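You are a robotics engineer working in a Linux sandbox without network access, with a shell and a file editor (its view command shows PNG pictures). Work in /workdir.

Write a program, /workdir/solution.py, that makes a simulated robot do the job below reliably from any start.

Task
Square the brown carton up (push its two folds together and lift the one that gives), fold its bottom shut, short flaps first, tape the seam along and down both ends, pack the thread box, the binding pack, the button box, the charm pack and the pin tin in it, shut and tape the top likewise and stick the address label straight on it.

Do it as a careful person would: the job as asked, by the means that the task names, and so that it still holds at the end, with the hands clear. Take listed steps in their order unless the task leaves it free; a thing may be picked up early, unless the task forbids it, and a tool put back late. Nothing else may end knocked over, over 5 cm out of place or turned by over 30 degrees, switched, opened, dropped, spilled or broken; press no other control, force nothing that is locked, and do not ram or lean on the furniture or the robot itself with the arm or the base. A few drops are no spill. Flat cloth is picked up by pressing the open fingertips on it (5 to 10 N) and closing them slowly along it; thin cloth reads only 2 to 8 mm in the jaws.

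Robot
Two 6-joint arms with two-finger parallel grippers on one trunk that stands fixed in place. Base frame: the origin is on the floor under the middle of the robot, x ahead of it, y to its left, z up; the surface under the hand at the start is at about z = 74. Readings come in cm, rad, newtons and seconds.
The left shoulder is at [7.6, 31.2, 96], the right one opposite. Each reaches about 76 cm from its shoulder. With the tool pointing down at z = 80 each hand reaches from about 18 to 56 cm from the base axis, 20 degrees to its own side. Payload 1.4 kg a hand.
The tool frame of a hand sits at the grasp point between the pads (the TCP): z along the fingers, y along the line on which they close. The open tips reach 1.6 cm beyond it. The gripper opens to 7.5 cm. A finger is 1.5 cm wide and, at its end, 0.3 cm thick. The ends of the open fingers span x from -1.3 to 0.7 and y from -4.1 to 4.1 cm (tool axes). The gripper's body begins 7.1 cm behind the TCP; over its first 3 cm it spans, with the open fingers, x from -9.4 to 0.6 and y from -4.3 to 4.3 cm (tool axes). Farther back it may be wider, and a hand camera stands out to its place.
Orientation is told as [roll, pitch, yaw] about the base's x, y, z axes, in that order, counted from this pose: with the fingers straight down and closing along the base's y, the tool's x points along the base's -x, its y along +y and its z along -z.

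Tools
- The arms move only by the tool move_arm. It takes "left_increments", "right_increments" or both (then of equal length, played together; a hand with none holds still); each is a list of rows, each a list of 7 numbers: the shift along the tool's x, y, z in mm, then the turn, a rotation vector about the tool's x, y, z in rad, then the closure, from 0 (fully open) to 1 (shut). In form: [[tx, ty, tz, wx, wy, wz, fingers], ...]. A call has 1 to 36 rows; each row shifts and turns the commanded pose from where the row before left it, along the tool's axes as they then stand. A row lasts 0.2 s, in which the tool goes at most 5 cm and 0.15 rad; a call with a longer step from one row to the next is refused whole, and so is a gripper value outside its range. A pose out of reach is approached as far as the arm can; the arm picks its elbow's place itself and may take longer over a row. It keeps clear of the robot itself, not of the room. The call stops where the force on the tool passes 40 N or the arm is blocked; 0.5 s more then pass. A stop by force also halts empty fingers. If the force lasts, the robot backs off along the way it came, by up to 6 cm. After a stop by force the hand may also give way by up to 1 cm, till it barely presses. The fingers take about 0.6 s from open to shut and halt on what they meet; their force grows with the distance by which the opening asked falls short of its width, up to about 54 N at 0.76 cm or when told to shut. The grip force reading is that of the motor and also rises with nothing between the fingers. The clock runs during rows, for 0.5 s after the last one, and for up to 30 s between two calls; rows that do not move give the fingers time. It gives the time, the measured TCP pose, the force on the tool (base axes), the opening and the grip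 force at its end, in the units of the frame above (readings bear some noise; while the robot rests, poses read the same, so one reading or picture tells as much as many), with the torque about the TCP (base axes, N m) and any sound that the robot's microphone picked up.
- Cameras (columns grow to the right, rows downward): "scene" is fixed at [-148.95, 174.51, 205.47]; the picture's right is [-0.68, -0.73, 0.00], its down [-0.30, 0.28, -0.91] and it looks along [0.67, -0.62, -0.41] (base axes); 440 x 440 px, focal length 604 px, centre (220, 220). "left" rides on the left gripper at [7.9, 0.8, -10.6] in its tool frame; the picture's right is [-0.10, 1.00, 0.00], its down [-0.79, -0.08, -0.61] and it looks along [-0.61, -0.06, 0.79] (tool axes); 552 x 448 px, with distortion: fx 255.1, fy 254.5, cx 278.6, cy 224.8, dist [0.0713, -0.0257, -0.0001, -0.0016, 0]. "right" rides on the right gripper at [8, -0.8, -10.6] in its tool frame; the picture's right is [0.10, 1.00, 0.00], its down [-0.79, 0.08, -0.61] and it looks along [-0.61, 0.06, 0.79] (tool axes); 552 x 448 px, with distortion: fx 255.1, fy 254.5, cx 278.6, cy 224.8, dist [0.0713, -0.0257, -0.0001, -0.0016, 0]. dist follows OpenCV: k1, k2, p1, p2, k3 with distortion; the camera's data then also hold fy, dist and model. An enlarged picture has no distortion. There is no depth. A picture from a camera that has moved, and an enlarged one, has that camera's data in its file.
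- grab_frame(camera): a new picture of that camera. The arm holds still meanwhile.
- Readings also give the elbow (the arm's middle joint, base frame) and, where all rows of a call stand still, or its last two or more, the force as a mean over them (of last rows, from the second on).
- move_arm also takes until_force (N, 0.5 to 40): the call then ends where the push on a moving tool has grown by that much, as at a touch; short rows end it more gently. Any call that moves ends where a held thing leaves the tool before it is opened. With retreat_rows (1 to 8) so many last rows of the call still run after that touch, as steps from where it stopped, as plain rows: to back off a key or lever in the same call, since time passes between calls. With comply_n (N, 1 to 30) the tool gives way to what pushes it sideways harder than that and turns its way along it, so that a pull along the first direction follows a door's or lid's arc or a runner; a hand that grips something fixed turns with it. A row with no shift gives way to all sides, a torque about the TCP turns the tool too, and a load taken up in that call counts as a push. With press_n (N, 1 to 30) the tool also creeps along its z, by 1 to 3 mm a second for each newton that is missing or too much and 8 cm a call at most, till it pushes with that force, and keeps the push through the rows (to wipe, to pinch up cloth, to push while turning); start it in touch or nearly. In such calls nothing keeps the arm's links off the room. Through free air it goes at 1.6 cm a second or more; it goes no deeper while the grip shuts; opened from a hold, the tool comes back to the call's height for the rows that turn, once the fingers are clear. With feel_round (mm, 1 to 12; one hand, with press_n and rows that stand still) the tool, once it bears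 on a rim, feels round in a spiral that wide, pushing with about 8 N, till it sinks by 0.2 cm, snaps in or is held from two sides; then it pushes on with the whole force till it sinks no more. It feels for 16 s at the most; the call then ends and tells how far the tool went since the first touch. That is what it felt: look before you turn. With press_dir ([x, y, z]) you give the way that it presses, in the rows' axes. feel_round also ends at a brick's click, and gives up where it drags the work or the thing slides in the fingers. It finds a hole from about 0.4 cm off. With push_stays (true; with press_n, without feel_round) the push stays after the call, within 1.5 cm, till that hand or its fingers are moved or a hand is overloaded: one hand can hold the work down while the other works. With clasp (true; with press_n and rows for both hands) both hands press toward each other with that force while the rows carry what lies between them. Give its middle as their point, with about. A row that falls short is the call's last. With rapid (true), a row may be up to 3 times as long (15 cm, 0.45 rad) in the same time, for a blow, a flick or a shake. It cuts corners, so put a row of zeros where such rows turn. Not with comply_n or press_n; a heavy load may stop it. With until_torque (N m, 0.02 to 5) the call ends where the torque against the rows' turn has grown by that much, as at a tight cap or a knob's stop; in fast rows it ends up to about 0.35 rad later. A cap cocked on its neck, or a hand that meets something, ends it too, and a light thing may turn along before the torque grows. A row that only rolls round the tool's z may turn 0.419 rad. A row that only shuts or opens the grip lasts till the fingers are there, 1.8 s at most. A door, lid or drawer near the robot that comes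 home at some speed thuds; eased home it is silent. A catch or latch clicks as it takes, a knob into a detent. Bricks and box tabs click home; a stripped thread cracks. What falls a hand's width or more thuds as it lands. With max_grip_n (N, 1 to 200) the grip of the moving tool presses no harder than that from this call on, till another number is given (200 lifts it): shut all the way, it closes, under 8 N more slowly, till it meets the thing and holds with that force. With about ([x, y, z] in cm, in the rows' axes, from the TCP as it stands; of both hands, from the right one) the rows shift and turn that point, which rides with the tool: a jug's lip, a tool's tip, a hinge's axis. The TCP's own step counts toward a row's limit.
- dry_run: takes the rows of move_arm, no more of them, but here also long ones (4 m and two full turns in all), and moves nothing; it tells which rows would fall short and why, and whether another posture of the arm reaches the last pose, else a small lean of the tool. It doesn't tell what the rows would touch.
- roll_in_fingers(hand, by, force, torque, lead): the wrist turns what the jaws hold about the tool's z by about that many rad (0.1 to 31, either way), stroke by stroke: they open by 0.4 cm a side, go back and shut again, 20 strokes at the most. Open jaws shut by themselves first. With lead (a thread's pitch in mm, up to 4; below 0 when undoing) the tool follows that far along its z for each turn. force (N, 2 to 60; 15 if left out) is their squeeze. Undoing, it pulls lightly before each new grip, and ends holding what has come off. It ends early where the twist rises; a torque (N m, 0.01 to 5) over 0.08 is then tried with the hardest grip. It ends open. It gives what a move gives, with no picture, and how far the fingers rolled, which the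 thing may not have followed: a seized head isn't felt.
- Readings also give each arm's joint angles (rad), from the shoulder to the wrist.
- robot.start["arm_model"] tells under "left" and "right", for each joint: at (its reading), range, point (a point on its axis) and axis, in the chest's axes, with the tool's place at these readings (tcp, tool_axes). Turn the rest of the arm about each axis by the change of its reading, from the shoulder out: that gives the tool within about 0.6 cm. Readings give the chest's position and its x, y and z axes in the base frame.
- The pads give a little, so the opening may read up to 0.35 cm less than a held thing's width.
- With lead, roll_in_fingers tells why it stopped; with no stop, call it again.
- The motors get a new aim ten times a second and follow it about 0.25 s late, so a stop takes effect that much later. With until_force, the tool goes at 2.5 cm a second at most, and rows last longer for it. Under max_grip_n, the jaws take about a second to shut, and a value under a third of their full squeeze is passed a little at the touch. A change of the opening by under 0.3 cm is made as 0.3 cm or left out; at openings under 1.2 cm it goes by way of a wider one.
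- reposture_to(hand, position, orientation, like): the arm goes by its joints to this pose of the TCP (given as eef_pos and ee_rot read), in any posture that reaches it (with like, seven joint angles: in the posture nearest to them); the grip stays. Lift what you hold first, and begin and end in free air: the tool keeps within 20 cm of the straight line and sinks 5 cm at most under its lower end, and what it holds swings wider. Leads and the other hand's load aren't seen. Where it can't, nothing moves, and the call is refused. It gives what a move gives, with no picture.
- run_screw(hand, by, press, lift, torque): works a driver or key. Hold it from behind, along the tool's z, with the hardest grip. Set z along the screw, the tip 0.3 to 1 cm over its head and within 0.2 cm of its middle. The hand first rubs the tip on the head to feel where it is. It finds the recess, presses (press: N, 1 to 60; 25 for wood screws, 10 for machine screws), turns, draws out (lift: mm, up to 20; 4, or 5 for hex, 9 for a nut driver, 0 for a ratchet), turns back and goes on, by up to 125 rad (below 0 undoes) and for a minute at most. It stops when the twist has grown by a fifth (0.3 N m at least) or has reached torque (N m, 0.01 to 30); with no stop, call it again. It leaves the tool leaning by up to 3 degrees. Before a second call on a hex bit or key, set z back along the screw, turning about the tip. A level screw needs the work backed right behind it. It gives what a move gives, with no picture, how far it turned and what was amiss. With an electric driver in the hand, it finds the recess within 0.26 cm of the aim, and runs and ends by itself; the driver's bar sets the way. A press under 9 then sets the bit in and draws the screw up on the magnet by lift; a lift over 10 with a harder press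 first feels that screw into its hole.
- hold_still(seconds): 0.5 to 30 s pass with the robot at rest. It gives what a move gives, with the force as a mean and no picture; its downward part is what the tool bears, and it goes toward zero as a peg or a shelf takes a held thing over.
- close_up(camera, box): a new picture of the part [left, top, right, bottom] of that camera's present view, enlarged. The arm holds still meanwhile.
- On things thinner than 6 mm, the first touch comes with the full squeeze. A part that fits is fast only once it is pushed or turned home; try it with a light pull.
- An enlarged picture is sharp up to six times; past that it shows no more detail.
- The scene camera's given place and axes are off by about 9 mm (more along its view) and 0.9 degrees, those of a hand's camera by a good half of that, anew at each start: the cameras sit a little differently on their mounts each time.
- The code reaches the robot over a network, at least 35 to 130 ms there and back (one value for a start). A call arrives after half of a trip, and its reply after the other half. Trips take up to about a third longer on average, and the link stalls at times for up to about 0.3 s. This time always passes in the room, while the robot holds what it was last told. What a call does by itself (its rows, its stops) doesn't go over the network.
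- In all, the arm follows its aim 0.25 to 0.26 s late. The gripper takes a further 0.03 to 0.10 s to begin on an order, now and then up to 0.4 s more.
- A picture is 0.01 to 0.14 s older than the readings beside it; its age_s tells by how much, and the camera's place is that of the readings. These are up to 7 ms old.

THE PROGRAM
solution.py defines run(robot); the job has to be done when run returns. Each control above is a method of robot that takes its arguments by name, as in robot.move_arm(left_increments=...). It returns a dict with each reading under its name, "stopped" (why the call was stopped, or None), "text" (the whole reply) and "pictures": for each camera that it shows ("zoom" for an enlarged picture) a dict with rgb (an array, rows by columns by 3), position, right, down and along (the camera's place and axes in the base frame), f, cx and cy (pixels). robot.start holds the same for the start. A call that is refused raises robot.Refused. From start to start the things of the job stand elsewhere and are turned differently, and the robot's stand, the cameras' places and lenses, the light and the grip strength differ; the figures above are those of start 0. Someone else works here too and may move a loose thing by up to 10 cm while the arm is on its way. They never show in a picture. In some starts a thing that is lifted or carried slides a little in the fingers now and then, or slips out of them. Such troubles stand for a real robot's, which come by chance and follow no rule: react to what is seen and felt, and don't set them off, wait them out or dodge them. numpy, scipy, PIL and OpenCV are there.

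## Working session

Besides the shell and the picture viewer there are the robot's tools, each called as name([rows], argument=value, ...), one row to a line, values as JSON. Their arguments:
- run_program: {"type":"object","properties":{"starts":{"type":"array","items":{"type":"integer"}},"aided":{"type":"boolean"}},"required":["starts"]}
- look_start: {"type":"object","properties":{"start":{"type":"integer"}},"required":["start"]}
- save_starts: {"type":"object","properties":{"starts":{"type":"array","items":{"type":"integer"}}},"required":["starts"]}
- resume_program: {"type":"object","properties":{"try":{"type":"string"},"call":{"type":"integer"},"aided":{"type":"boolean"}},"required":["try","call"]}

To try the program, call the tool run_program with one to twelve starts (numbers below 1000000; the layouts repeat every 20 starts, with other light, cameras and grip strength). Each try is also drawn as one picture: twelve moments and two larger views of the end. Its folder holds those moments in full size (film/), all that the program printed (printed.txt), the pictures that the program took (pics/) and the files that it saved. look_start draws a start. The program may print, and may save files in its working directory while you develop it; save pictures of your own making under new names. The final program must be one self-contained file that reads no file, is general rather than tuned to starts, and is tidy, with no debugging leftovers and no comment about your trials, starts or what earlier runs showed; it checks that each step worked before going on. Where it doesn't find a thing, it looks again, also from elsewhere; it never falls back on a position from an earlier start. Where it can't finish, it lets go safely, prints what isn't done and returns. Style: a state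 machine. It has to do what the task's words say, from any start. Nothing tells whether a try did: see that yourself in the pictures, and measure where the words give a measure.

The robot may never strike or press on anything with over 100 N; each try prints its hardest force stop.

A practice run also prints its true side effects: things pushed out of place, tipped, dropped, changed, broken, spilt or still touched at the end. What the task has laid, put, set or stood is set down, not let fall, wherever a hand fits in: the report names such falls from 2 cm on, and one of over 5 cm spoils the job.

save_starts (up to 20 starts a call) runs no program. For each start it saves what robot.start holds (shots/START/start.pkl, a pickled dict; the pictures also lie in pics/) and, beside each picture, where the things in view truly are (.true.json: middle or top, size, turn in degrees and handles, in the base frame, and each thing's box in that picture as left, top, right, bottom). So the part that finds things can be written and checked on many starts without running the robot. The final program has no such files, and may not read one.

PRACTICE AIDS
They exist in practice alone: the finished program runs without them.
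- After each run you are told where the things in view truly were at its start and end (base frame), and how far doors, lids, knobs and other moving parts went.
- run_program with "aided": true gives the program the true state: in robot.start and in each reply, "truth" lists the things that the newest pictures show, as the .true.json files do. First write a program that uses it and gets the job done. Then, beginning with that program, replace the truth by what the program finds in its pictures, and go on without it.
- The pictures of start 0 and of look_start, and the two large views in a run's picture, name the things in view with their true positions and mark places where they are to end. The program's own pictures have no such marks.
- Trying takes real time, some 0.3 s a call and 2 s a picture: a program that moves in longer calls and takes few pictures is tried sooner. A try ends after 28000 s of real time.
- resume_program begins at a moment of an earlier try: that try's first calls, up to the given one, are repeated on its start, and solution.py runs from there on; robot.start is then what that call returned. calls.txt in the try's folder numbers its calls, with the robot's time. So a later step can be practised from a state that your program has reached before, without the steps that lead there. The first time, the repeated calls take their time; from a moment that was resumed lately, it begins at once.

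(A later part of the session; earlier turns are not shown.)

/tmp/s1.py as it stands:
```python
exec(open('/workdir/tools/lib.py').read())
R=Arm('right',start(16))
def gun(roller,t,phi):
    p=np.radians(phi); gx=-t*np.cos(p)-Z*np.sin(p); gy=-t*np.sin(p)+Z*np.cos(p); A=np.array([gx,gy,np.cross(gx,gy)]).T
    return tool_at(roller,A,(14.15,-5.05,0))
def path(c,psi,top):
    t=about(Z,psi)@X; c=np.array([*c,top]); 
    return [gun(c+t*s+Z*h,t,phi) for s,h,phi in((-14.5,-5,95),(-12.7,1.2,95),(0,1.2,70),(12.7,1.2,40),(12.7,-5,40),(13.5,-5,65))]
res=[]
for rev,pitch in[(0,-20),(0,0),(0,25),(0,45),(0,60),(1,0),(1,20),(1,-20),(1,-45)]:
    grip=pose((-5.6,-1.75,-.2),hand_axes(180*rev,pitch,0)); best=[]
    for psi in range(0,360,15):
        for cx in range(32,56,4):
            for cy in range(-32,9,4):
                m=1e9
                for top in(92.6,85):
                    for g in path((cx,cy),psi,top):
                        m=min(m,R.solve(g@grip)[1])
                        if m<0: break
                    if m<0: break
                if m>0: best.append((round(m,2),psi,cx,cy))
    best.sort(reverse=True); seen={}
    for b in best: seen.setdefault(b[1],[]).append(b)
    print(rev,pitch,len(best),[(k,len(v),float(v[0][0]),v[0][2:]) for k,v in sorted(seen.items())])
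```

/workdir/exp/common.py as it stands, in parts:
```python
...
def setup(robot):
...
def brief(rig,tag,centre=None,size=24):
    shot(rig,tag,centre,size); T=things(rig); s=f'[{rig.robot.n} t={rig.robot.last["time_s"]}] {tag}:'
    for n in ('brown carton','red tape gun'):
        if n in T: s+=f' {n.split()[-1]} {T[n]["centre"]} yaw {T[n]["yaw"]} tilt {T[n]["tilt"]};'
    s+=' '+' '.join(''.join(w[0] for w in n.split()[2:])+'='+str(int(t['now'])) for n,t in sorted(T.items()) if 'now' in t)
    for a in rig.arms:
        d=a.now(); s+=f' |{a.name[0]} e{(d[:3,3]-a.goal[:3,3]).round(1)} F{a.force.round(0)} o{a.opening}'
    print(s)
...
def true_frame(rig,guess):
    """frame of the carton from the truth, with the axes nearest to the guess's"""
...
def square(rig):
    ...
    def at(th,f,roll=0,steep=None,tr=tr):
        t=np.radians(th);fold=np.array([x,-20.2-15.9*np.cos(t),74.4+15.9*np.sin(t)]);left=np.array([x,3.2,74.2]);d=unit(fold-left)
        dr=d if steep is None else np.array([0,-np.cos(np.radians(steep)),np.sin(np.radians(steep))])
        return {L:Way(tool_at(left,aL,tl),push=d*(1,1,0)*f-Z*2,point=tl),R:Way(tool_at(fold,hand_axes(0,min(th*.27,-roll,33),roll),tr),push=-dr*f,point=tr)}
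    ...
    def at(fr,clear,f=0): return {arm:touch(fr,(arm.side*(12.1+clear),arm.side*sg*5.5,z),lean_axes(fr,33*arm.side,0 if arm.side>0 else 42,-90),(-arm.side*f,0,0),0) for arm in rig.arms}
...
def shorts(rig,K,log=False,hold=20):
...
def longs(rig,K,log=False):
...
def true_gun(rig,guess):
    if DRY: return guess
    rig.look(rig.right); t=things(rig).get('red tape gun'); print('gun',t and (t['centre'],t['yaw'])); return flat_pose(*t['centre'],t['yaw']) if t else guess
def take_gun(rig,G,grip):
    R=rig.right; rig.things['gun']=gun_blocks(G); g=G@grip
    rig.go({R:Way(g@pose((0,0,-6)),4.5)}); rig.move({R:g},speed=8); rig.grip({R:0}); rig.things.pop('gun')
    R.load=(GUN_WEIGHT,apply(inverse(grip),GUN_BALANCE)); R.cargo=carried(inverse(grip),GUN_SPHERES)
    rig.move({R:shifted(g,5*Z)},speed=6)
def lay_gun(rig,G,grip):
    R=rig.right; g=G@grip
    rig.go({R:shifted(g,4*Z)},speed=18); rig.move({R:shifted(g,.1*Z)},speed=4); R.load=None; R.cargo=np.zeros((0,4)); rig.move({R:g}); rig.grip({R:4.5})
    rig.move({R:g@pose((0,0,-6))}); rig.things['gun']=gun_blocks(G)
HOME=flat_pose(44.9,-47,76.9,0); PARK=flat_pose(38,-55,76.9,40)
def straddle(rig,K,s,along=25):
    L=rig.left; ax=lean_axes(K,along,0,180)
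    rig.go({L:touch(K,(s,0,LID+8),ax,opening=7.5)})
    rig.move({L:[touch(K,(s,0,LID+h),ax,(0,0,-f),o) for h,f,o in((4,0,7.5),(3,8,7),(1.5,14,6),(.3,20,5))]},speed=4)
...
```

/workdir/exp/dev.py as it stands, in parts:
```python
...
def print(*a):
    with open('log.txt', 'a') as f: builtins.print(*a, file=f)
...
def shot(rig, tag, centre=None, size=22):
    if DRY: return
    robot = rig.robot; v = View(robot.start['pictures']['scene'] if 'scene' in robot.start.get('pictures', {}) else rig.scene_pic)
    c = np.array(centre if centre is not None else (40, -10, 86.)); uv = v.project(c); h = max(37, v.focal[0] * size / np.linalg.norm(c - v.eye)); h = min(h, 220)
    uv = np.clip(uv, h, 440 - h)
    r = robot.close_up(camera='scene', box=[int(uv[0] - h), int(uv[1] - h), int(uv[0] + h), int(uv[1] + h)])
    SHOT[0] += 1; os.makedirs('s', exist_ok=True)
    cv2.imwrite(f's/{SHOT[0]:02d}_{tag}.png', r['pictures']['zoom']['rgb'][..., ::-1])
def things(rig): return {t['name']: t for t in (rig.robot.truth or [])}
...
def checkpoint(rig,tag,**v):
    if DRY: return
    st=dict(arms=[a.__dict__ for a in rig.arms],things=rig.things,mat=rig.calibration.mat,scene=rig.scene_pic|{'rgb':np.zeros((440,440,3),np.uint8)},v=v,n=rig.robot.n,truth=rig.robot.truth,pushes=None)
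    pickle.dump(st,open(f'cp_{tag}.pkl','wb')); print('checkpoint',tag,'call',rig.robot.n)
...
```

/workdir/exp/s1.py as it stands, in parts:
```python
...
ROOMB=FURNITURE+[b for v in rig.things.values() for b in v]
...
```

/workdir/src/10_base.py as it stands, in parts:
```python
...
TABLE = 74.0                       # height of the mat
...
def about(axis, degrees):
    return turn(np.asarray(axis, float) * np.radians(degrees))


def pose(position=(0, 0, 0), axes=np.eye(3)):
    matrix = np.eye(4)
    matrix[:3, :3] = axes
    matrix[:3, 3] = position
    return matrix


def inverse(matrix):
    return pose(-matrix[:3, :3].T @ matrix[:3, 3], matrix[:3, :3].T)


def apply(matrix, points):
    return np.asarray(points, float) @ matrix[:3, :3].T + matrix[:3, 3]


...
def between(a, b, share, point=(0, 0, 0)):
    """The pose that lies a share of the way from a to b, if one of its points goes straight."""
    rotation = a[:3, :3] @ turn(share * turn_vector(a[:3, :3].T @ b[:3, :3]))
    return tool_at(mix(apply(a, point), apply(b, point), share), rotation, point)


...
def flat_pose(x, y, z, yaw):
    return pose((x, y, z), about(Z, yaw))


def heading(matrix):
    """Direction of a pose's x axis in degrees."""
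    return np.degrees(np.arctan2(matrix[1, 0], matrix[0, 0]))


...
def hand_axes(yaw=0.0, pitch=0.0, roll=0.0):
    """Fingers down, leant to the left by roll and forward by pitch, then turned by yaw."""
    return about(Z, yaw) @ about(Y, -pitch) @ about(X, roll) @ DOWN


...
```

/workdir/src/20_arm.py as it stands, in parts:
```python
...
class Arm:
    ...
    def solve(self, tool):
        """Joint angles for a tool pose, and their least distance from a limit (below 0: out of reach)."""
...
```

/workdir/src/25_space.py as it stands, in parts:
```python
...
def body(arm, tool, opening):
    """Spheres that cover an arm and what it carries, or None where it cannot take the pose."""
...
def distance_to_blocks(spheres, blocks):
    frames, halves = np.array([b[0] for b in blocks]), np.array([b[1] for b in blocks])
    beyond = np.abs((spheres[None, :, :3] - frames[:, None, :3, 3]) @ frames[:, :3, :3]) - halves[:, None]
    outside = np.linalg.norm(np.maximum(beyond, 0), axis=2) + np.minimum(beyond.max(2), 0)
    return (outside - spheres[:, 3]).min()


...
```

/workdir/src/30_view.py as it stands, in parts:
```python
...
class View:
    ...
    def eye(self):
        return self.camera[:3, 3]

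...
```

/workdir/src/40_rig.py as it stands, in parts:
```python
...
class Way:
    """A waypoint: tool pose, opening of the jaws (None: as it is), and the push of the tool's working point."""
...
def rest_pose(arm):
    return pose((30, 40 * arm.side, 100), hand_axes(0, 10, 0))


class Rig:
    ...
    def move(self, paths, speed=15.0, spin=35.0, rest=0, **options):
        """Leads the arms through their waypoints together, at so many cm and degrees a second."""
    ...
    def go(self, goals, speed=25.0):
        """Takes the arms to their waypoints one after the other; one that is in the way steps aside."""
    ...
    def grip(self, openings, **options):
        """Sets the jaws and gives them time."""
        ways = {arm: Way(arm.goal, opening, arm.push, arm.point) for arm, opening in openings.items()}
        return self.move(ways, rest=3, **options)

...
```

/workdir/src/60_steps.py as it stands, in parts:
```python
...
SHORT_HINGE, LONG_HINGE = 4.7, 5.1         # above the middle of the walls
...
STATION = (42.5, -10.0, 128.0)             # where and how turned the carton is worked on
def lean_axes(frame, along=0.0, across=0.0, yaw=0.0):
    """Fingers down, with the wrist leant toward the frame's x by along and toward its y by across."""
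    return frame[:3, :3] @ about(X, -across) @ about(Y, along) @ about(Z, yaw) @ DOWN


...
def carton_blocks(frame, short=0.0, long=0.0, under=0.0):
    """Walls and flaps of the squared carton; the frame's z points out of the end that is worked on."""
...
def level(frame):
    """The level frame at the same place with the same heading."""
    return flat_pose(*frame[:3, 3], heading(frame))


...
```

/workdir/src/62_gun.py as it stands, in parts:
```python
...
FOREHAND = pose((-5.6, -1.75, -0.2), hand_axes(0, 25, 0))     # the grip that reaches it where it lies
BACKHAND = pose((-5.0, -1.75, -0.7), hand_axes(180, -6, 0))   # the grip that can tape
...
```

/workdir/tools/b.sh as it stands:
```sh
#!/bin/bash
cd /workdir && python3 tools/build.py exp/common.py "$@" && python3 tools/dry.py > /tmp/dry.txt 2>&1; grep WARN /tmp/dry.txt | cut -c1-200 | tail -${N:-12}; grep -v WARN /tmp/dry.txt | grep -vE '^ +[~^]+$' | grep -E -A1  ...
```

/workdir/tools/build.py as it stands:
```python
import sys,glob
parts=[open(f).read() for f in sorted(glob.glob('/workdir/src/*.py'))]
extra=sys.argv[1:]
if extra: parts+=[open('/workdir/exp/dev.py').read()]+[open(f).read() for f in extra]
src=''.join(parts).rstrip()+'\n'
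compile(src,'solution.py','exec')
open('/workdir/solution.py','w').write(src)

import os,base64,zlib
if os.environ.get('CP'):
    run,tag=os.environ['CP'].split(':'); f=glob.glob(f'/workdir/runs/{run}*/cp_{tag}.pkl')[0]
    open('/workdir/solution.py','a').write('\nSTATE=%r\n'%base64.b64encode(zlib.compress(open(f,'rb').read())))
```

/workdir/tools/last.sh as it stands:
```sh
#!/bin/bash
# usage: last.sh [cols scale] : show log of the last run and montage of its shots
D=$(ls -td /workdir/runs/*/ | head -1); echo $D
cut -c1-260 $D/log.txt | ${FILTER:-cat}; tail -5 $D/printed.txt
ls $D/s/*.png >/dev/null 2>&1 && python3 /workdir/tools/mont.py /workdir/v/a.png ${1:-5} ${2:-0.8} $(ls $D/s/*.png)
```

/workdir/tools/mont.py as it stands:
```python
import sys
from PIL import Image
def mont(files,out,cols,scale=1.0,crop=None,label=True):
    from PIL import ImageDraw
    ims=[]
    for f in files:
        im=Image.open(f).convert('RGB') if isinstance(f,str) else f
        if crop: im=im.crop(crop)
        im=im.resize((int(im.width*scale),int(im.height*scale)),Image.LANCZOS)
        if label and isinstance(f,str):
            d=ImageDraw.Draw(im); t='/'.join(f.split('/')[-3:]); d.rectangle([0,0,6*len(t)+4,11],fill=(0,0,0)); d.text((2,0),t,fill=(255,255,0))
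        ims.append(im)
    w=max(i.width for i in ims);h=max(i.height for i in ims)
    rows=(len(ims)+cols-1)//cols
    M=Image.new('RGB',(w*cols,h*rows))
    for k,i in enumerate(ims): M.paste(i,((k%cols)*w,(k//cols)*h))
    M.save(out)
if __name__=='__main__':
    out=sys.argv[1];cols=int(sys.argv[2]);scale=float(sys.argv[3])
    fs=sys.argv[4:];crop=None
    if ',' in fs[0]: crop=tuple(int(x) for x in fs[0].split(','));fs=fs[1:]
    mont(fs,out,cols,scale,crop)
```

```bash
cd /workdir && cat > /tmp/t.py <<'EOF'
exec(open('/workdir/exp/s1.py').read())
def lying(x,y,yaw): return pose((x,y,82.35),about(Z,yaw)@np.array([Y,-Z,-X]).T)
def pinch(K,g,s,bend=0,yaw=180):
    H=K@pose((0,-8.175,LONG_HINGE),about(X,bend)); return H@pose((s,0,6),lean_axes(np.eye(4),g,0,yaw))
def ev(arm,K,*a):
    T=pinch(K,*a); q,m=arm.solve(T); S=body(arm,T,3)
    if S is None: return f'{q} m{m:5.2f}'
    B=carton_blocks(K); del B[7+0:7+0]; far=S[np.linalg.norm(S[:,:3]-T[:3,3],axis=1)>7]
    return f'{q} m{m:4.2f} f{distance_to_blocks(S,ROOMB):4.1f} c{distance_to_blocks(far,B):4.1f}'
K=lying(39.5,-8.5,0)
for a in [(55,1),(25,1),(55,1,15),(55,1,25),(45,2,25),(15,-3),(15,-8),(25,-8,0,0),(35,-8,0,0),(45,-4,0,0),(45,6,0,0)]: print(a,ev(L,K,*a))
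for K in (lying(44,-9,0),lying(44,-12,0)):
  for a in [(55,1),(55,1,15),(15,0),(25,-8,0,0),(35,-4,0,0)]: print(K[:2,3],a,ev(L,K,*a))
EOF
python /tmp/t.py
```

```text
(55, 1) [ 1.2  0.7  2.6 -1.8  1.8 -1.6] m-0.24
(25, 1) [ 1.4  0.8  2.3 -1.5  2.5 -1.6] m 0.00
(55, 1, 15) [ 1.2  0.4  2.6 -1.3  1.8 -1.3] m0.23 f 4.5 c 1.7
(55, 1, 25) [ 1.2  0.2  2.6 -1.   1.7 -1.2] m0.46 f 7.0 c 2.1
(45, 2, 25) [ 1.2  0.2  2.5 -0.8  2.  -1.1] m0.52 f 5.4 c 3.1
(15, -3) [ 1.4  0.9  2.  -1.3  2.8 -1.6] m0.22 f 0.4 c 4.4
(15, -8) [ 1.5  1.   1.7 -1.2  2.8 -1.6] m0.34 f-0.2 c 4.4
(25, -8, 0, 0) [ 1.3  0.8  2.2 -1.5  2.5  1.6] m0.06 f 0.9 c 0.9
(35, -8, 0, 0) [ 1.2  0.8  2.3 -1.5  2.2  1.6] m 0.01
(45, -4, 0, 0) [ 1.1  0.7  2.5 -1.7  1.9  1.6] m-0.13
(45, 6, 0, 0) [ 0.9  0.8  2.8 -2.   1.7  1.6] m-0.48
[44. -9.] (55, 1) [ 1.1  0.7  2.5 -1.7  1.7 -1.6] m-0.15
[44. -9.] (55, 1, 15) [ 1.1  0.4  2.5 -1.3  1.7 -1.3] m0.27 f 6.0 c 1.7
[44. -9.] (15, 0) [ 1.3  0.9  2.1 -1.4  2.6 -1.6] m0.17 f 0.9 c 4.4
[44. -9.] (25, -8, 0, 0) [ 1.2  0.8  2.2 -1.4  2.3  1.6] m0.12 f 0.9 c 0.9
[44. -9.] (35, -4, 0, 0) [ 1.1  0.8  2.4 -1.6  2.   1.6] m-0.03
[ 44. -12.] (55, 1) [ 1.1  0.8  2.4 -1.6  1.8 -1.6] m-0.06
[ 44. -12.] (55, 1, 15) [ 1.1  0.5  2.4 -1.2  1.7 -1.3] m0.34 f 6.0 c 1.7
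[ 44. -12.] (15, 0) [ 1.3  0.9  1.9 -1.3  2.7 -1.6] m0.26 f 0.9 c 4.4
[ 44. -12.] (25, -8, 0, 0) [ 1.2  0.9  2.  -1.3  2.4  1.6] m0.20 f 0.9 c 0.9
[ 44. -12.] (35, -4, 0, 0) [ 1.1  0.8  2.3 -1.5  2.1  1.6] m0.05 f 1.2 c-1.1
```

```bash
cd /workdir && cat >> exp/common.py <<'EOF'
def by_flap(rig,K,to,blocks,far=13.1,log=False):
    L=rig.left; grip=pose((3,-8.175,LONG_HINGE+6),lean_axes(np.eye(4),55,0,180)); lying=K[2,2]<.5
    edge=K@pose((0,8.35,-far)); tipped=lambda t: edge@pose(axes=about(X,t))@inverse(edge)@K
    t0=22 if lying else 0; ax=(tipped(t0)@grip)[:3,:3]; at=lambda t: pose((tipped(t)@grip)[:3,3],ax)
    rig.things['carton']=blocks; rig.go({L:Way(at(0)@pose((0,0,-5.5)),4)}); rig.things.pop('carton')
    rig.move({L:at(0)},speed=6)
    if log: brief(rig,'around',K[:3,3],28)
    if lying: rig.move({L:[Way(at(t),o) for t,o in((0,2.4),(8,1.9),(16,1.3),(22,1.2))]},speed=6)
    rig.grip({L:0}); a=tipped(t0); L.load=(1.3,apply(inverse(grip),(0,0,0)))
    if log: brief(rig,'pinched',K[:3,3],28)
    def on(s,lift):
        F=between(a,to,s); F[2,3]=TABLE+far*abs(F[2,2])+8.35*abs(F[2,1])+lift; return F@grip
    rig.move({L:[on(0,1.5)]+[on(s,2) for s in(.25,.5,.75,1)]},speed=8,spin=22,rest=2)
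    if log: brief(rig,'hang',K[:3,3],28)
    rig.move({L:on(1,0)},speed=3); L.load=None; rig.grip({L:3.5}); rig.move({L:on(1,0)@pose((0,0,-5.5))})
    shot(rig,'set',to[:3,3],28); return true_frame(rig,to)
A=(40,-9.5,90)
EOF
cat > exp/e15.py <<'EOF'
def run(robot):
    rig=setup(robot);L,R=rig.arms
    take_gun(rig,HOME,FOREHAND); lay_gun(rig,PARK,FOREHAND); G=true_gun(rig,PARK)
    rig.go({R:pose((38,-38,88),hand_axes())})
    square(rig); shot(rig,'sq'); K=true_frame(rig,pose((39.5,-8.5,82.4),np.array([Y,-Z,-X]).T)); rig.things['carton']=carton_blocks(K); rig.go({R:rest_pose(R)})
    K=by_flap(rig,K,flat_pose(*A[:2],87.1,A[2]),carton_blocks(K),log=True); brief(rig,'up',K[:3,3],28); print(K[:3,3],heading(K))
    shorts(rig,K,hold=6); shot(rig,'sh',K[:3,3],28); K=true_frame(rig,K); rig.things['carton']=carton_blocks(K,90); rig.go({R:rest_pose(R)})
    K=by_flap(rig,K,flat_pose(*STATION[:2],87.1,STATION[2]),carton_blocks(K,90)); print(K[:3,3],heading(K)); checkpoint(rig,'b',K=K,G=G); longs(rig,K,True)
    K=level(true_frame(rig,K)); print(K[:3,3],heading(K)); rig.things['carton']=carton_blocks(K,90,50); take_gun(rig,G,BACKHAND)
    straddle(rig,K,3,28); rig.things['carton']=carton_blocks(K,90,90); brief(rig,'straddle',K[:3,3],28)
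    K=level(true_frame(rig,K)); checkpoint(rig,'held',K=K,G=G)
EOF
tools/b.sh exp/e15.py | grep -v -E "items|right gun";  grep 'no way' /tmp/dry/log.txt | tail -4
```

```text
dry ok, t=186
```

run_program(starts=[16], aided=true)

```text
start 16: the program crashed; ended at 152 s after 79 calls; force stops 0; side effects: none; picture: runs/033_start16/film.png
truly, at the start (base frame, cm): brown carton middle [39.5, -8.5, 74.2], turned -90.0 degrees; thread box middle [56.0, 25.0, 76.1], turned -90.0 degrees; brown carton inside top [35.0, -8.5, 82.3], turned -90.0 degrees; binding pack middle [47.0, 25.0, 75.6], turned -90.0 degrees; button box middle [38.0, 26.0, 75.9], turned -90.0 degrees; charm pack middle [53.0, 14.3, 75.8], turned -90.0 degrees; pin tin middle [41.0, 14.5, 75.7], turned -90.0 degrees; address label middle [59.9, -31.0, 81.5], turned -90.0 degrees; brown carton front bottom flap middle [30.4, -8.5, 74.2], turned to 0.0 degrees (shut 90.0, open 0.0); brown carton left bottom flap middle [30.8, -5.0, 74.8], turned to 0.0 degrees (shut 90.0, open 0.0); brown carton left wall middle [39.5, -5.0, 74.8], turned to 2.0 degrees (shut 90.0, open 0.0); brown carton back bottom flap middle [30.4, -24.5, 75.1], turned to 0.0 degrees (shut 90.0, open 0.0); order board middle [47.0, 20.5, 74.3], turned -90.0 degrees; brown carton back wall middle [39.5, -24.5, 75.1], turned to 178.0 degrees (shut 90.0, open 0.0); brown carton right bottom flap middle [30.8, -28.0, 74.5], turned to -0.0 degrees (shut 90.0, open 0.0); brown carton right wall middle [39.5, -28.0, 74.5], turned to 2.0 degrees (shut 90.0, open 0.0)
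truly, at the end (base frame, cm): brown carton middle [19.7, -0.3, 86.7], turned -95.0 degrees; thread box middle [56.0, 25.0, 76.1], turned -90.0 degrees; brown carton inside top [27.7, -1.0, 91.4], turned -95.0 degrees; binding pack middle [47.0, 25.0, 75.6], turned -90.0 degrees; button box middle [38.0, 26.0, 75.9], turned -90.0 degrees; charm pack middle [53.0, 14.3, 75.8], turned -90.0 degrees; pin tin middle [41.0, 14.5, 75.7], turned -90.0 degrees; address label middle [59.9, -31.0, 81.5], turned -90.0 degrees; brown carton right bottom flap middle [27.1, -8.9, 92.1], turned to 83.0 degrees (shut 90.0, open 0.0); brown carton right wall middle [26.8, -12.9, 86.9], turned to 87.7 degrees (shut 90.0, open 0.0); brown carton back bottom flap middle [35.6, -2.3, 96.3], turned to 0.9 degrees (shut 90.0, open 0.0); brown carton back wall middle [35.9, -2.3, 87.2], turned to 92.3 degrees (shut 90.0, open 0.0); brown carton front bottom flap middle [19.5, -0.3, 95.8], turned to 1.2 degrees (shut 90.0, open 0.0); brown carton right top flap middle [27.0, -12.9, 78.2], turned to 0.2 degrees (shut 90.0, open 0.0); brown carton left bottom flap middle [28.2, 6.3, 91.9], turned to 85.9 degrees (shut 90.0, open 0.0); brown carton back top flap middle [36.1, -2.3, 78.0], turned to 1.4 degrees (shut 90.0, open 0.0)
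truly, parts that move: brown carton front bottom flap turns from 90 (shut) to 0 (open) degrees: 0 at the start, -1.7 to 1.2 on the way, 1.2 at the end; brown carton left bottom flap turns from 90 (shut) to 0 (open) degrees: 0 at the start, 0 to 144.8 on the way, 85.9 at the end; brown carton left wall turns from 90 (shut) to 0 (open) degrees: 2 at the start, 2 to 94.6 on the way, 87.8 at the end; brown carton back bottom flap turns from 90 (shut) to 0 (open) degrees: 0 at the start, -3.5 to 0.9 on the way, 0.9 at the end; brown carton back wall turns from 90 (shut) to 0 (open) degrees: 178 at the start, 45 to 178 on the way, 92.3 at the end; brown carton right bottom flap turns from 90 (shut) to 0 (open) degrees: -0 at the start, -0 to 140.1 on the way, 83 at the end; brown carton right wall turns from 90 (shut) to 0 (open) degrees: 2 at the start, 2 to 135 on the way, 87.7 at the end; brown carton right top flap turns from 90 (shut) to 0 (open) degrees: -0 at the start, -0 to 0.2 on the way, 0.2 at the end
Traceback (most recent call last):
  File "solution.py", line 983, in run
    K=by_flap(rig,K,flat_pose(*STATION[:2],87.1,STATION[2]),carton_blocks(K,90)); print(K[:3,3],heading(K)); checkpoint(rig,'b',K=K,G=G); longs(rig,K,True)
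                                                                                                                                          ~~~~~^^^^^^^^^^^^
  File "solution.py", line 925, in longs
    rig.things['carton']=carton_blocks(K,85); rig.go({L:at(L,0,6.8,5,2,0),R:at(R,0,3.5,5,2,0)}); rig.things.pop('carton')
                                              ~~~~~~^^^^^^^^^^^^^^^^^^^^^^^^^^^^^^^^^^^^^^^^^^^
  File "solution.py", line 667, in go
    done = next((arm for arm, way in waiting.items() if self.travel(arm, way, speed)), None)
  File "solution.py", line 667, in <genexpr>
    done = next((arm for arm, way in waiting.items() if self.travel(arm, way, speed)), None)
                                                        ~~~~~~~~~~~^^^^^^^^^^^^^^^^^
  File "solution.py", line 797, in travel_dev
    ok=_travel(self,arm,way,speed)
  File "solution.py", line 659, in travel
    self.move({arm: [Way(tool) for tool in tools[:-1]] + [way]}, speed=speed, spin=42)
    ~~~~~~~~~^^^^^^^^^^^^^^^^^^^^^^^^^^^^^^^^^^^^^^^^^^^^^^^^^^^^^^^^^^^^^^^^^^^^^^^^^
  File "solution.py", line 591, in move
    raise Trouble("an arm was stopped: " + (reply["stopped"] or "out of reach"))
<run_path>.Trouble: an arm was stopped: stopped in row 19 (left hand): the held thing left the tool; the commanded pose is now the measured one
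```

```bash
cd /workdir && tools/last.sh 6 0.58 | sed -E 's/ (ltf|rtf|bw|lw)=[-0-9]+//g' | tail -19
```

```text
/workdir/runs/033_start16/
cal [np.int64(7), np.int64(6)] [-0.   -9.25 10.6 ] [array([-0.19, -1.06, -0.08, -1.84, -0.56, -4.71]), array([-0.77, -0.45, -0.59, -1.22, -3.04,  0.15])]
gun ([37.9, -54.6, 76.9], 41.0)
[46 t=83.8] around: carton [39.6, -8.0, 74.2] yaw -90.0 tilt 0; bbf=0 btf=0 fbf=0 lbf=0 rbf=0 rw=90 |l e[-0.  0.  0.] F[-1. -0.  1.] o4.01 |r e[ 0.2  0.2 -0.1] F[ 1. -0.  1.] o0.0
[49 t=88.8] pinched: carton [40.7, -7.4, 78.0] yaw -92.0 tilt 19; bbf=-3 btf=0 fbf=0 lbf=0 rbf=0 rw=87 |l e[-0.2 -0.  -0.7] F[-0. -0. -0.] o0.27 |r e[ 0.2  0.2 -0.1] F[1. 0. 0.] o0.0
[51 t=94.2] hang: carton [31.4, -9.1, 88.6] yaw -90.0 tilt 87; bbf=-2 btf=0 fbf=0 lbf=0 rbf=0 rw=87 |l e[-0.1 -0.1  0.4] F[-2.  1. -2.] o0.27 |r e[ 0.2  0.2 -0.1] F[ 1.  0. -0.] o0.0
[56 t=98.1] up: carton [31.3, -9.4, 87.1] yaw -90.0 tilt 90; bbf=0 btf=0 fbf=0 lbf=0 rbf=0 |l e[-0.1 -0.1 -0.3] F[ 4. -1.  2.] o3.47 |r e[ 0.2  0.2 -0.1] F[ 1. -0.  0.] o0.0
[39.47 -9.4  87.06] 90.00000000000001
[ 42.44 -10.17  87.06] 128.0
checkpoint b call 77
   ! 79 stopped in row 19 (left hand): the held thing left the tool; the commanded pose is now the measured one
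    self.move({arm: [Way(tool) for tool in tools[:-1]] + [way]}, speed=speed, spin=42)
    ~~~~~~~~~^^^^^^^^^^^^^^^^^^^^^^^^^^^^^^^^^^^^^^^^^^^^^^^^^^^^^^^^^^^^^^^^^^^^^^^^^
  File "solution.py", line 591, in move
    raise Trouble("an arm was stopped: " + (reply["stopped"] or "out of reach"))
<run_path>.Trouble: an arm was stopped: stopped in row 19 (left hand): the held thing left the tool; the commanded pose is now the measured one
```

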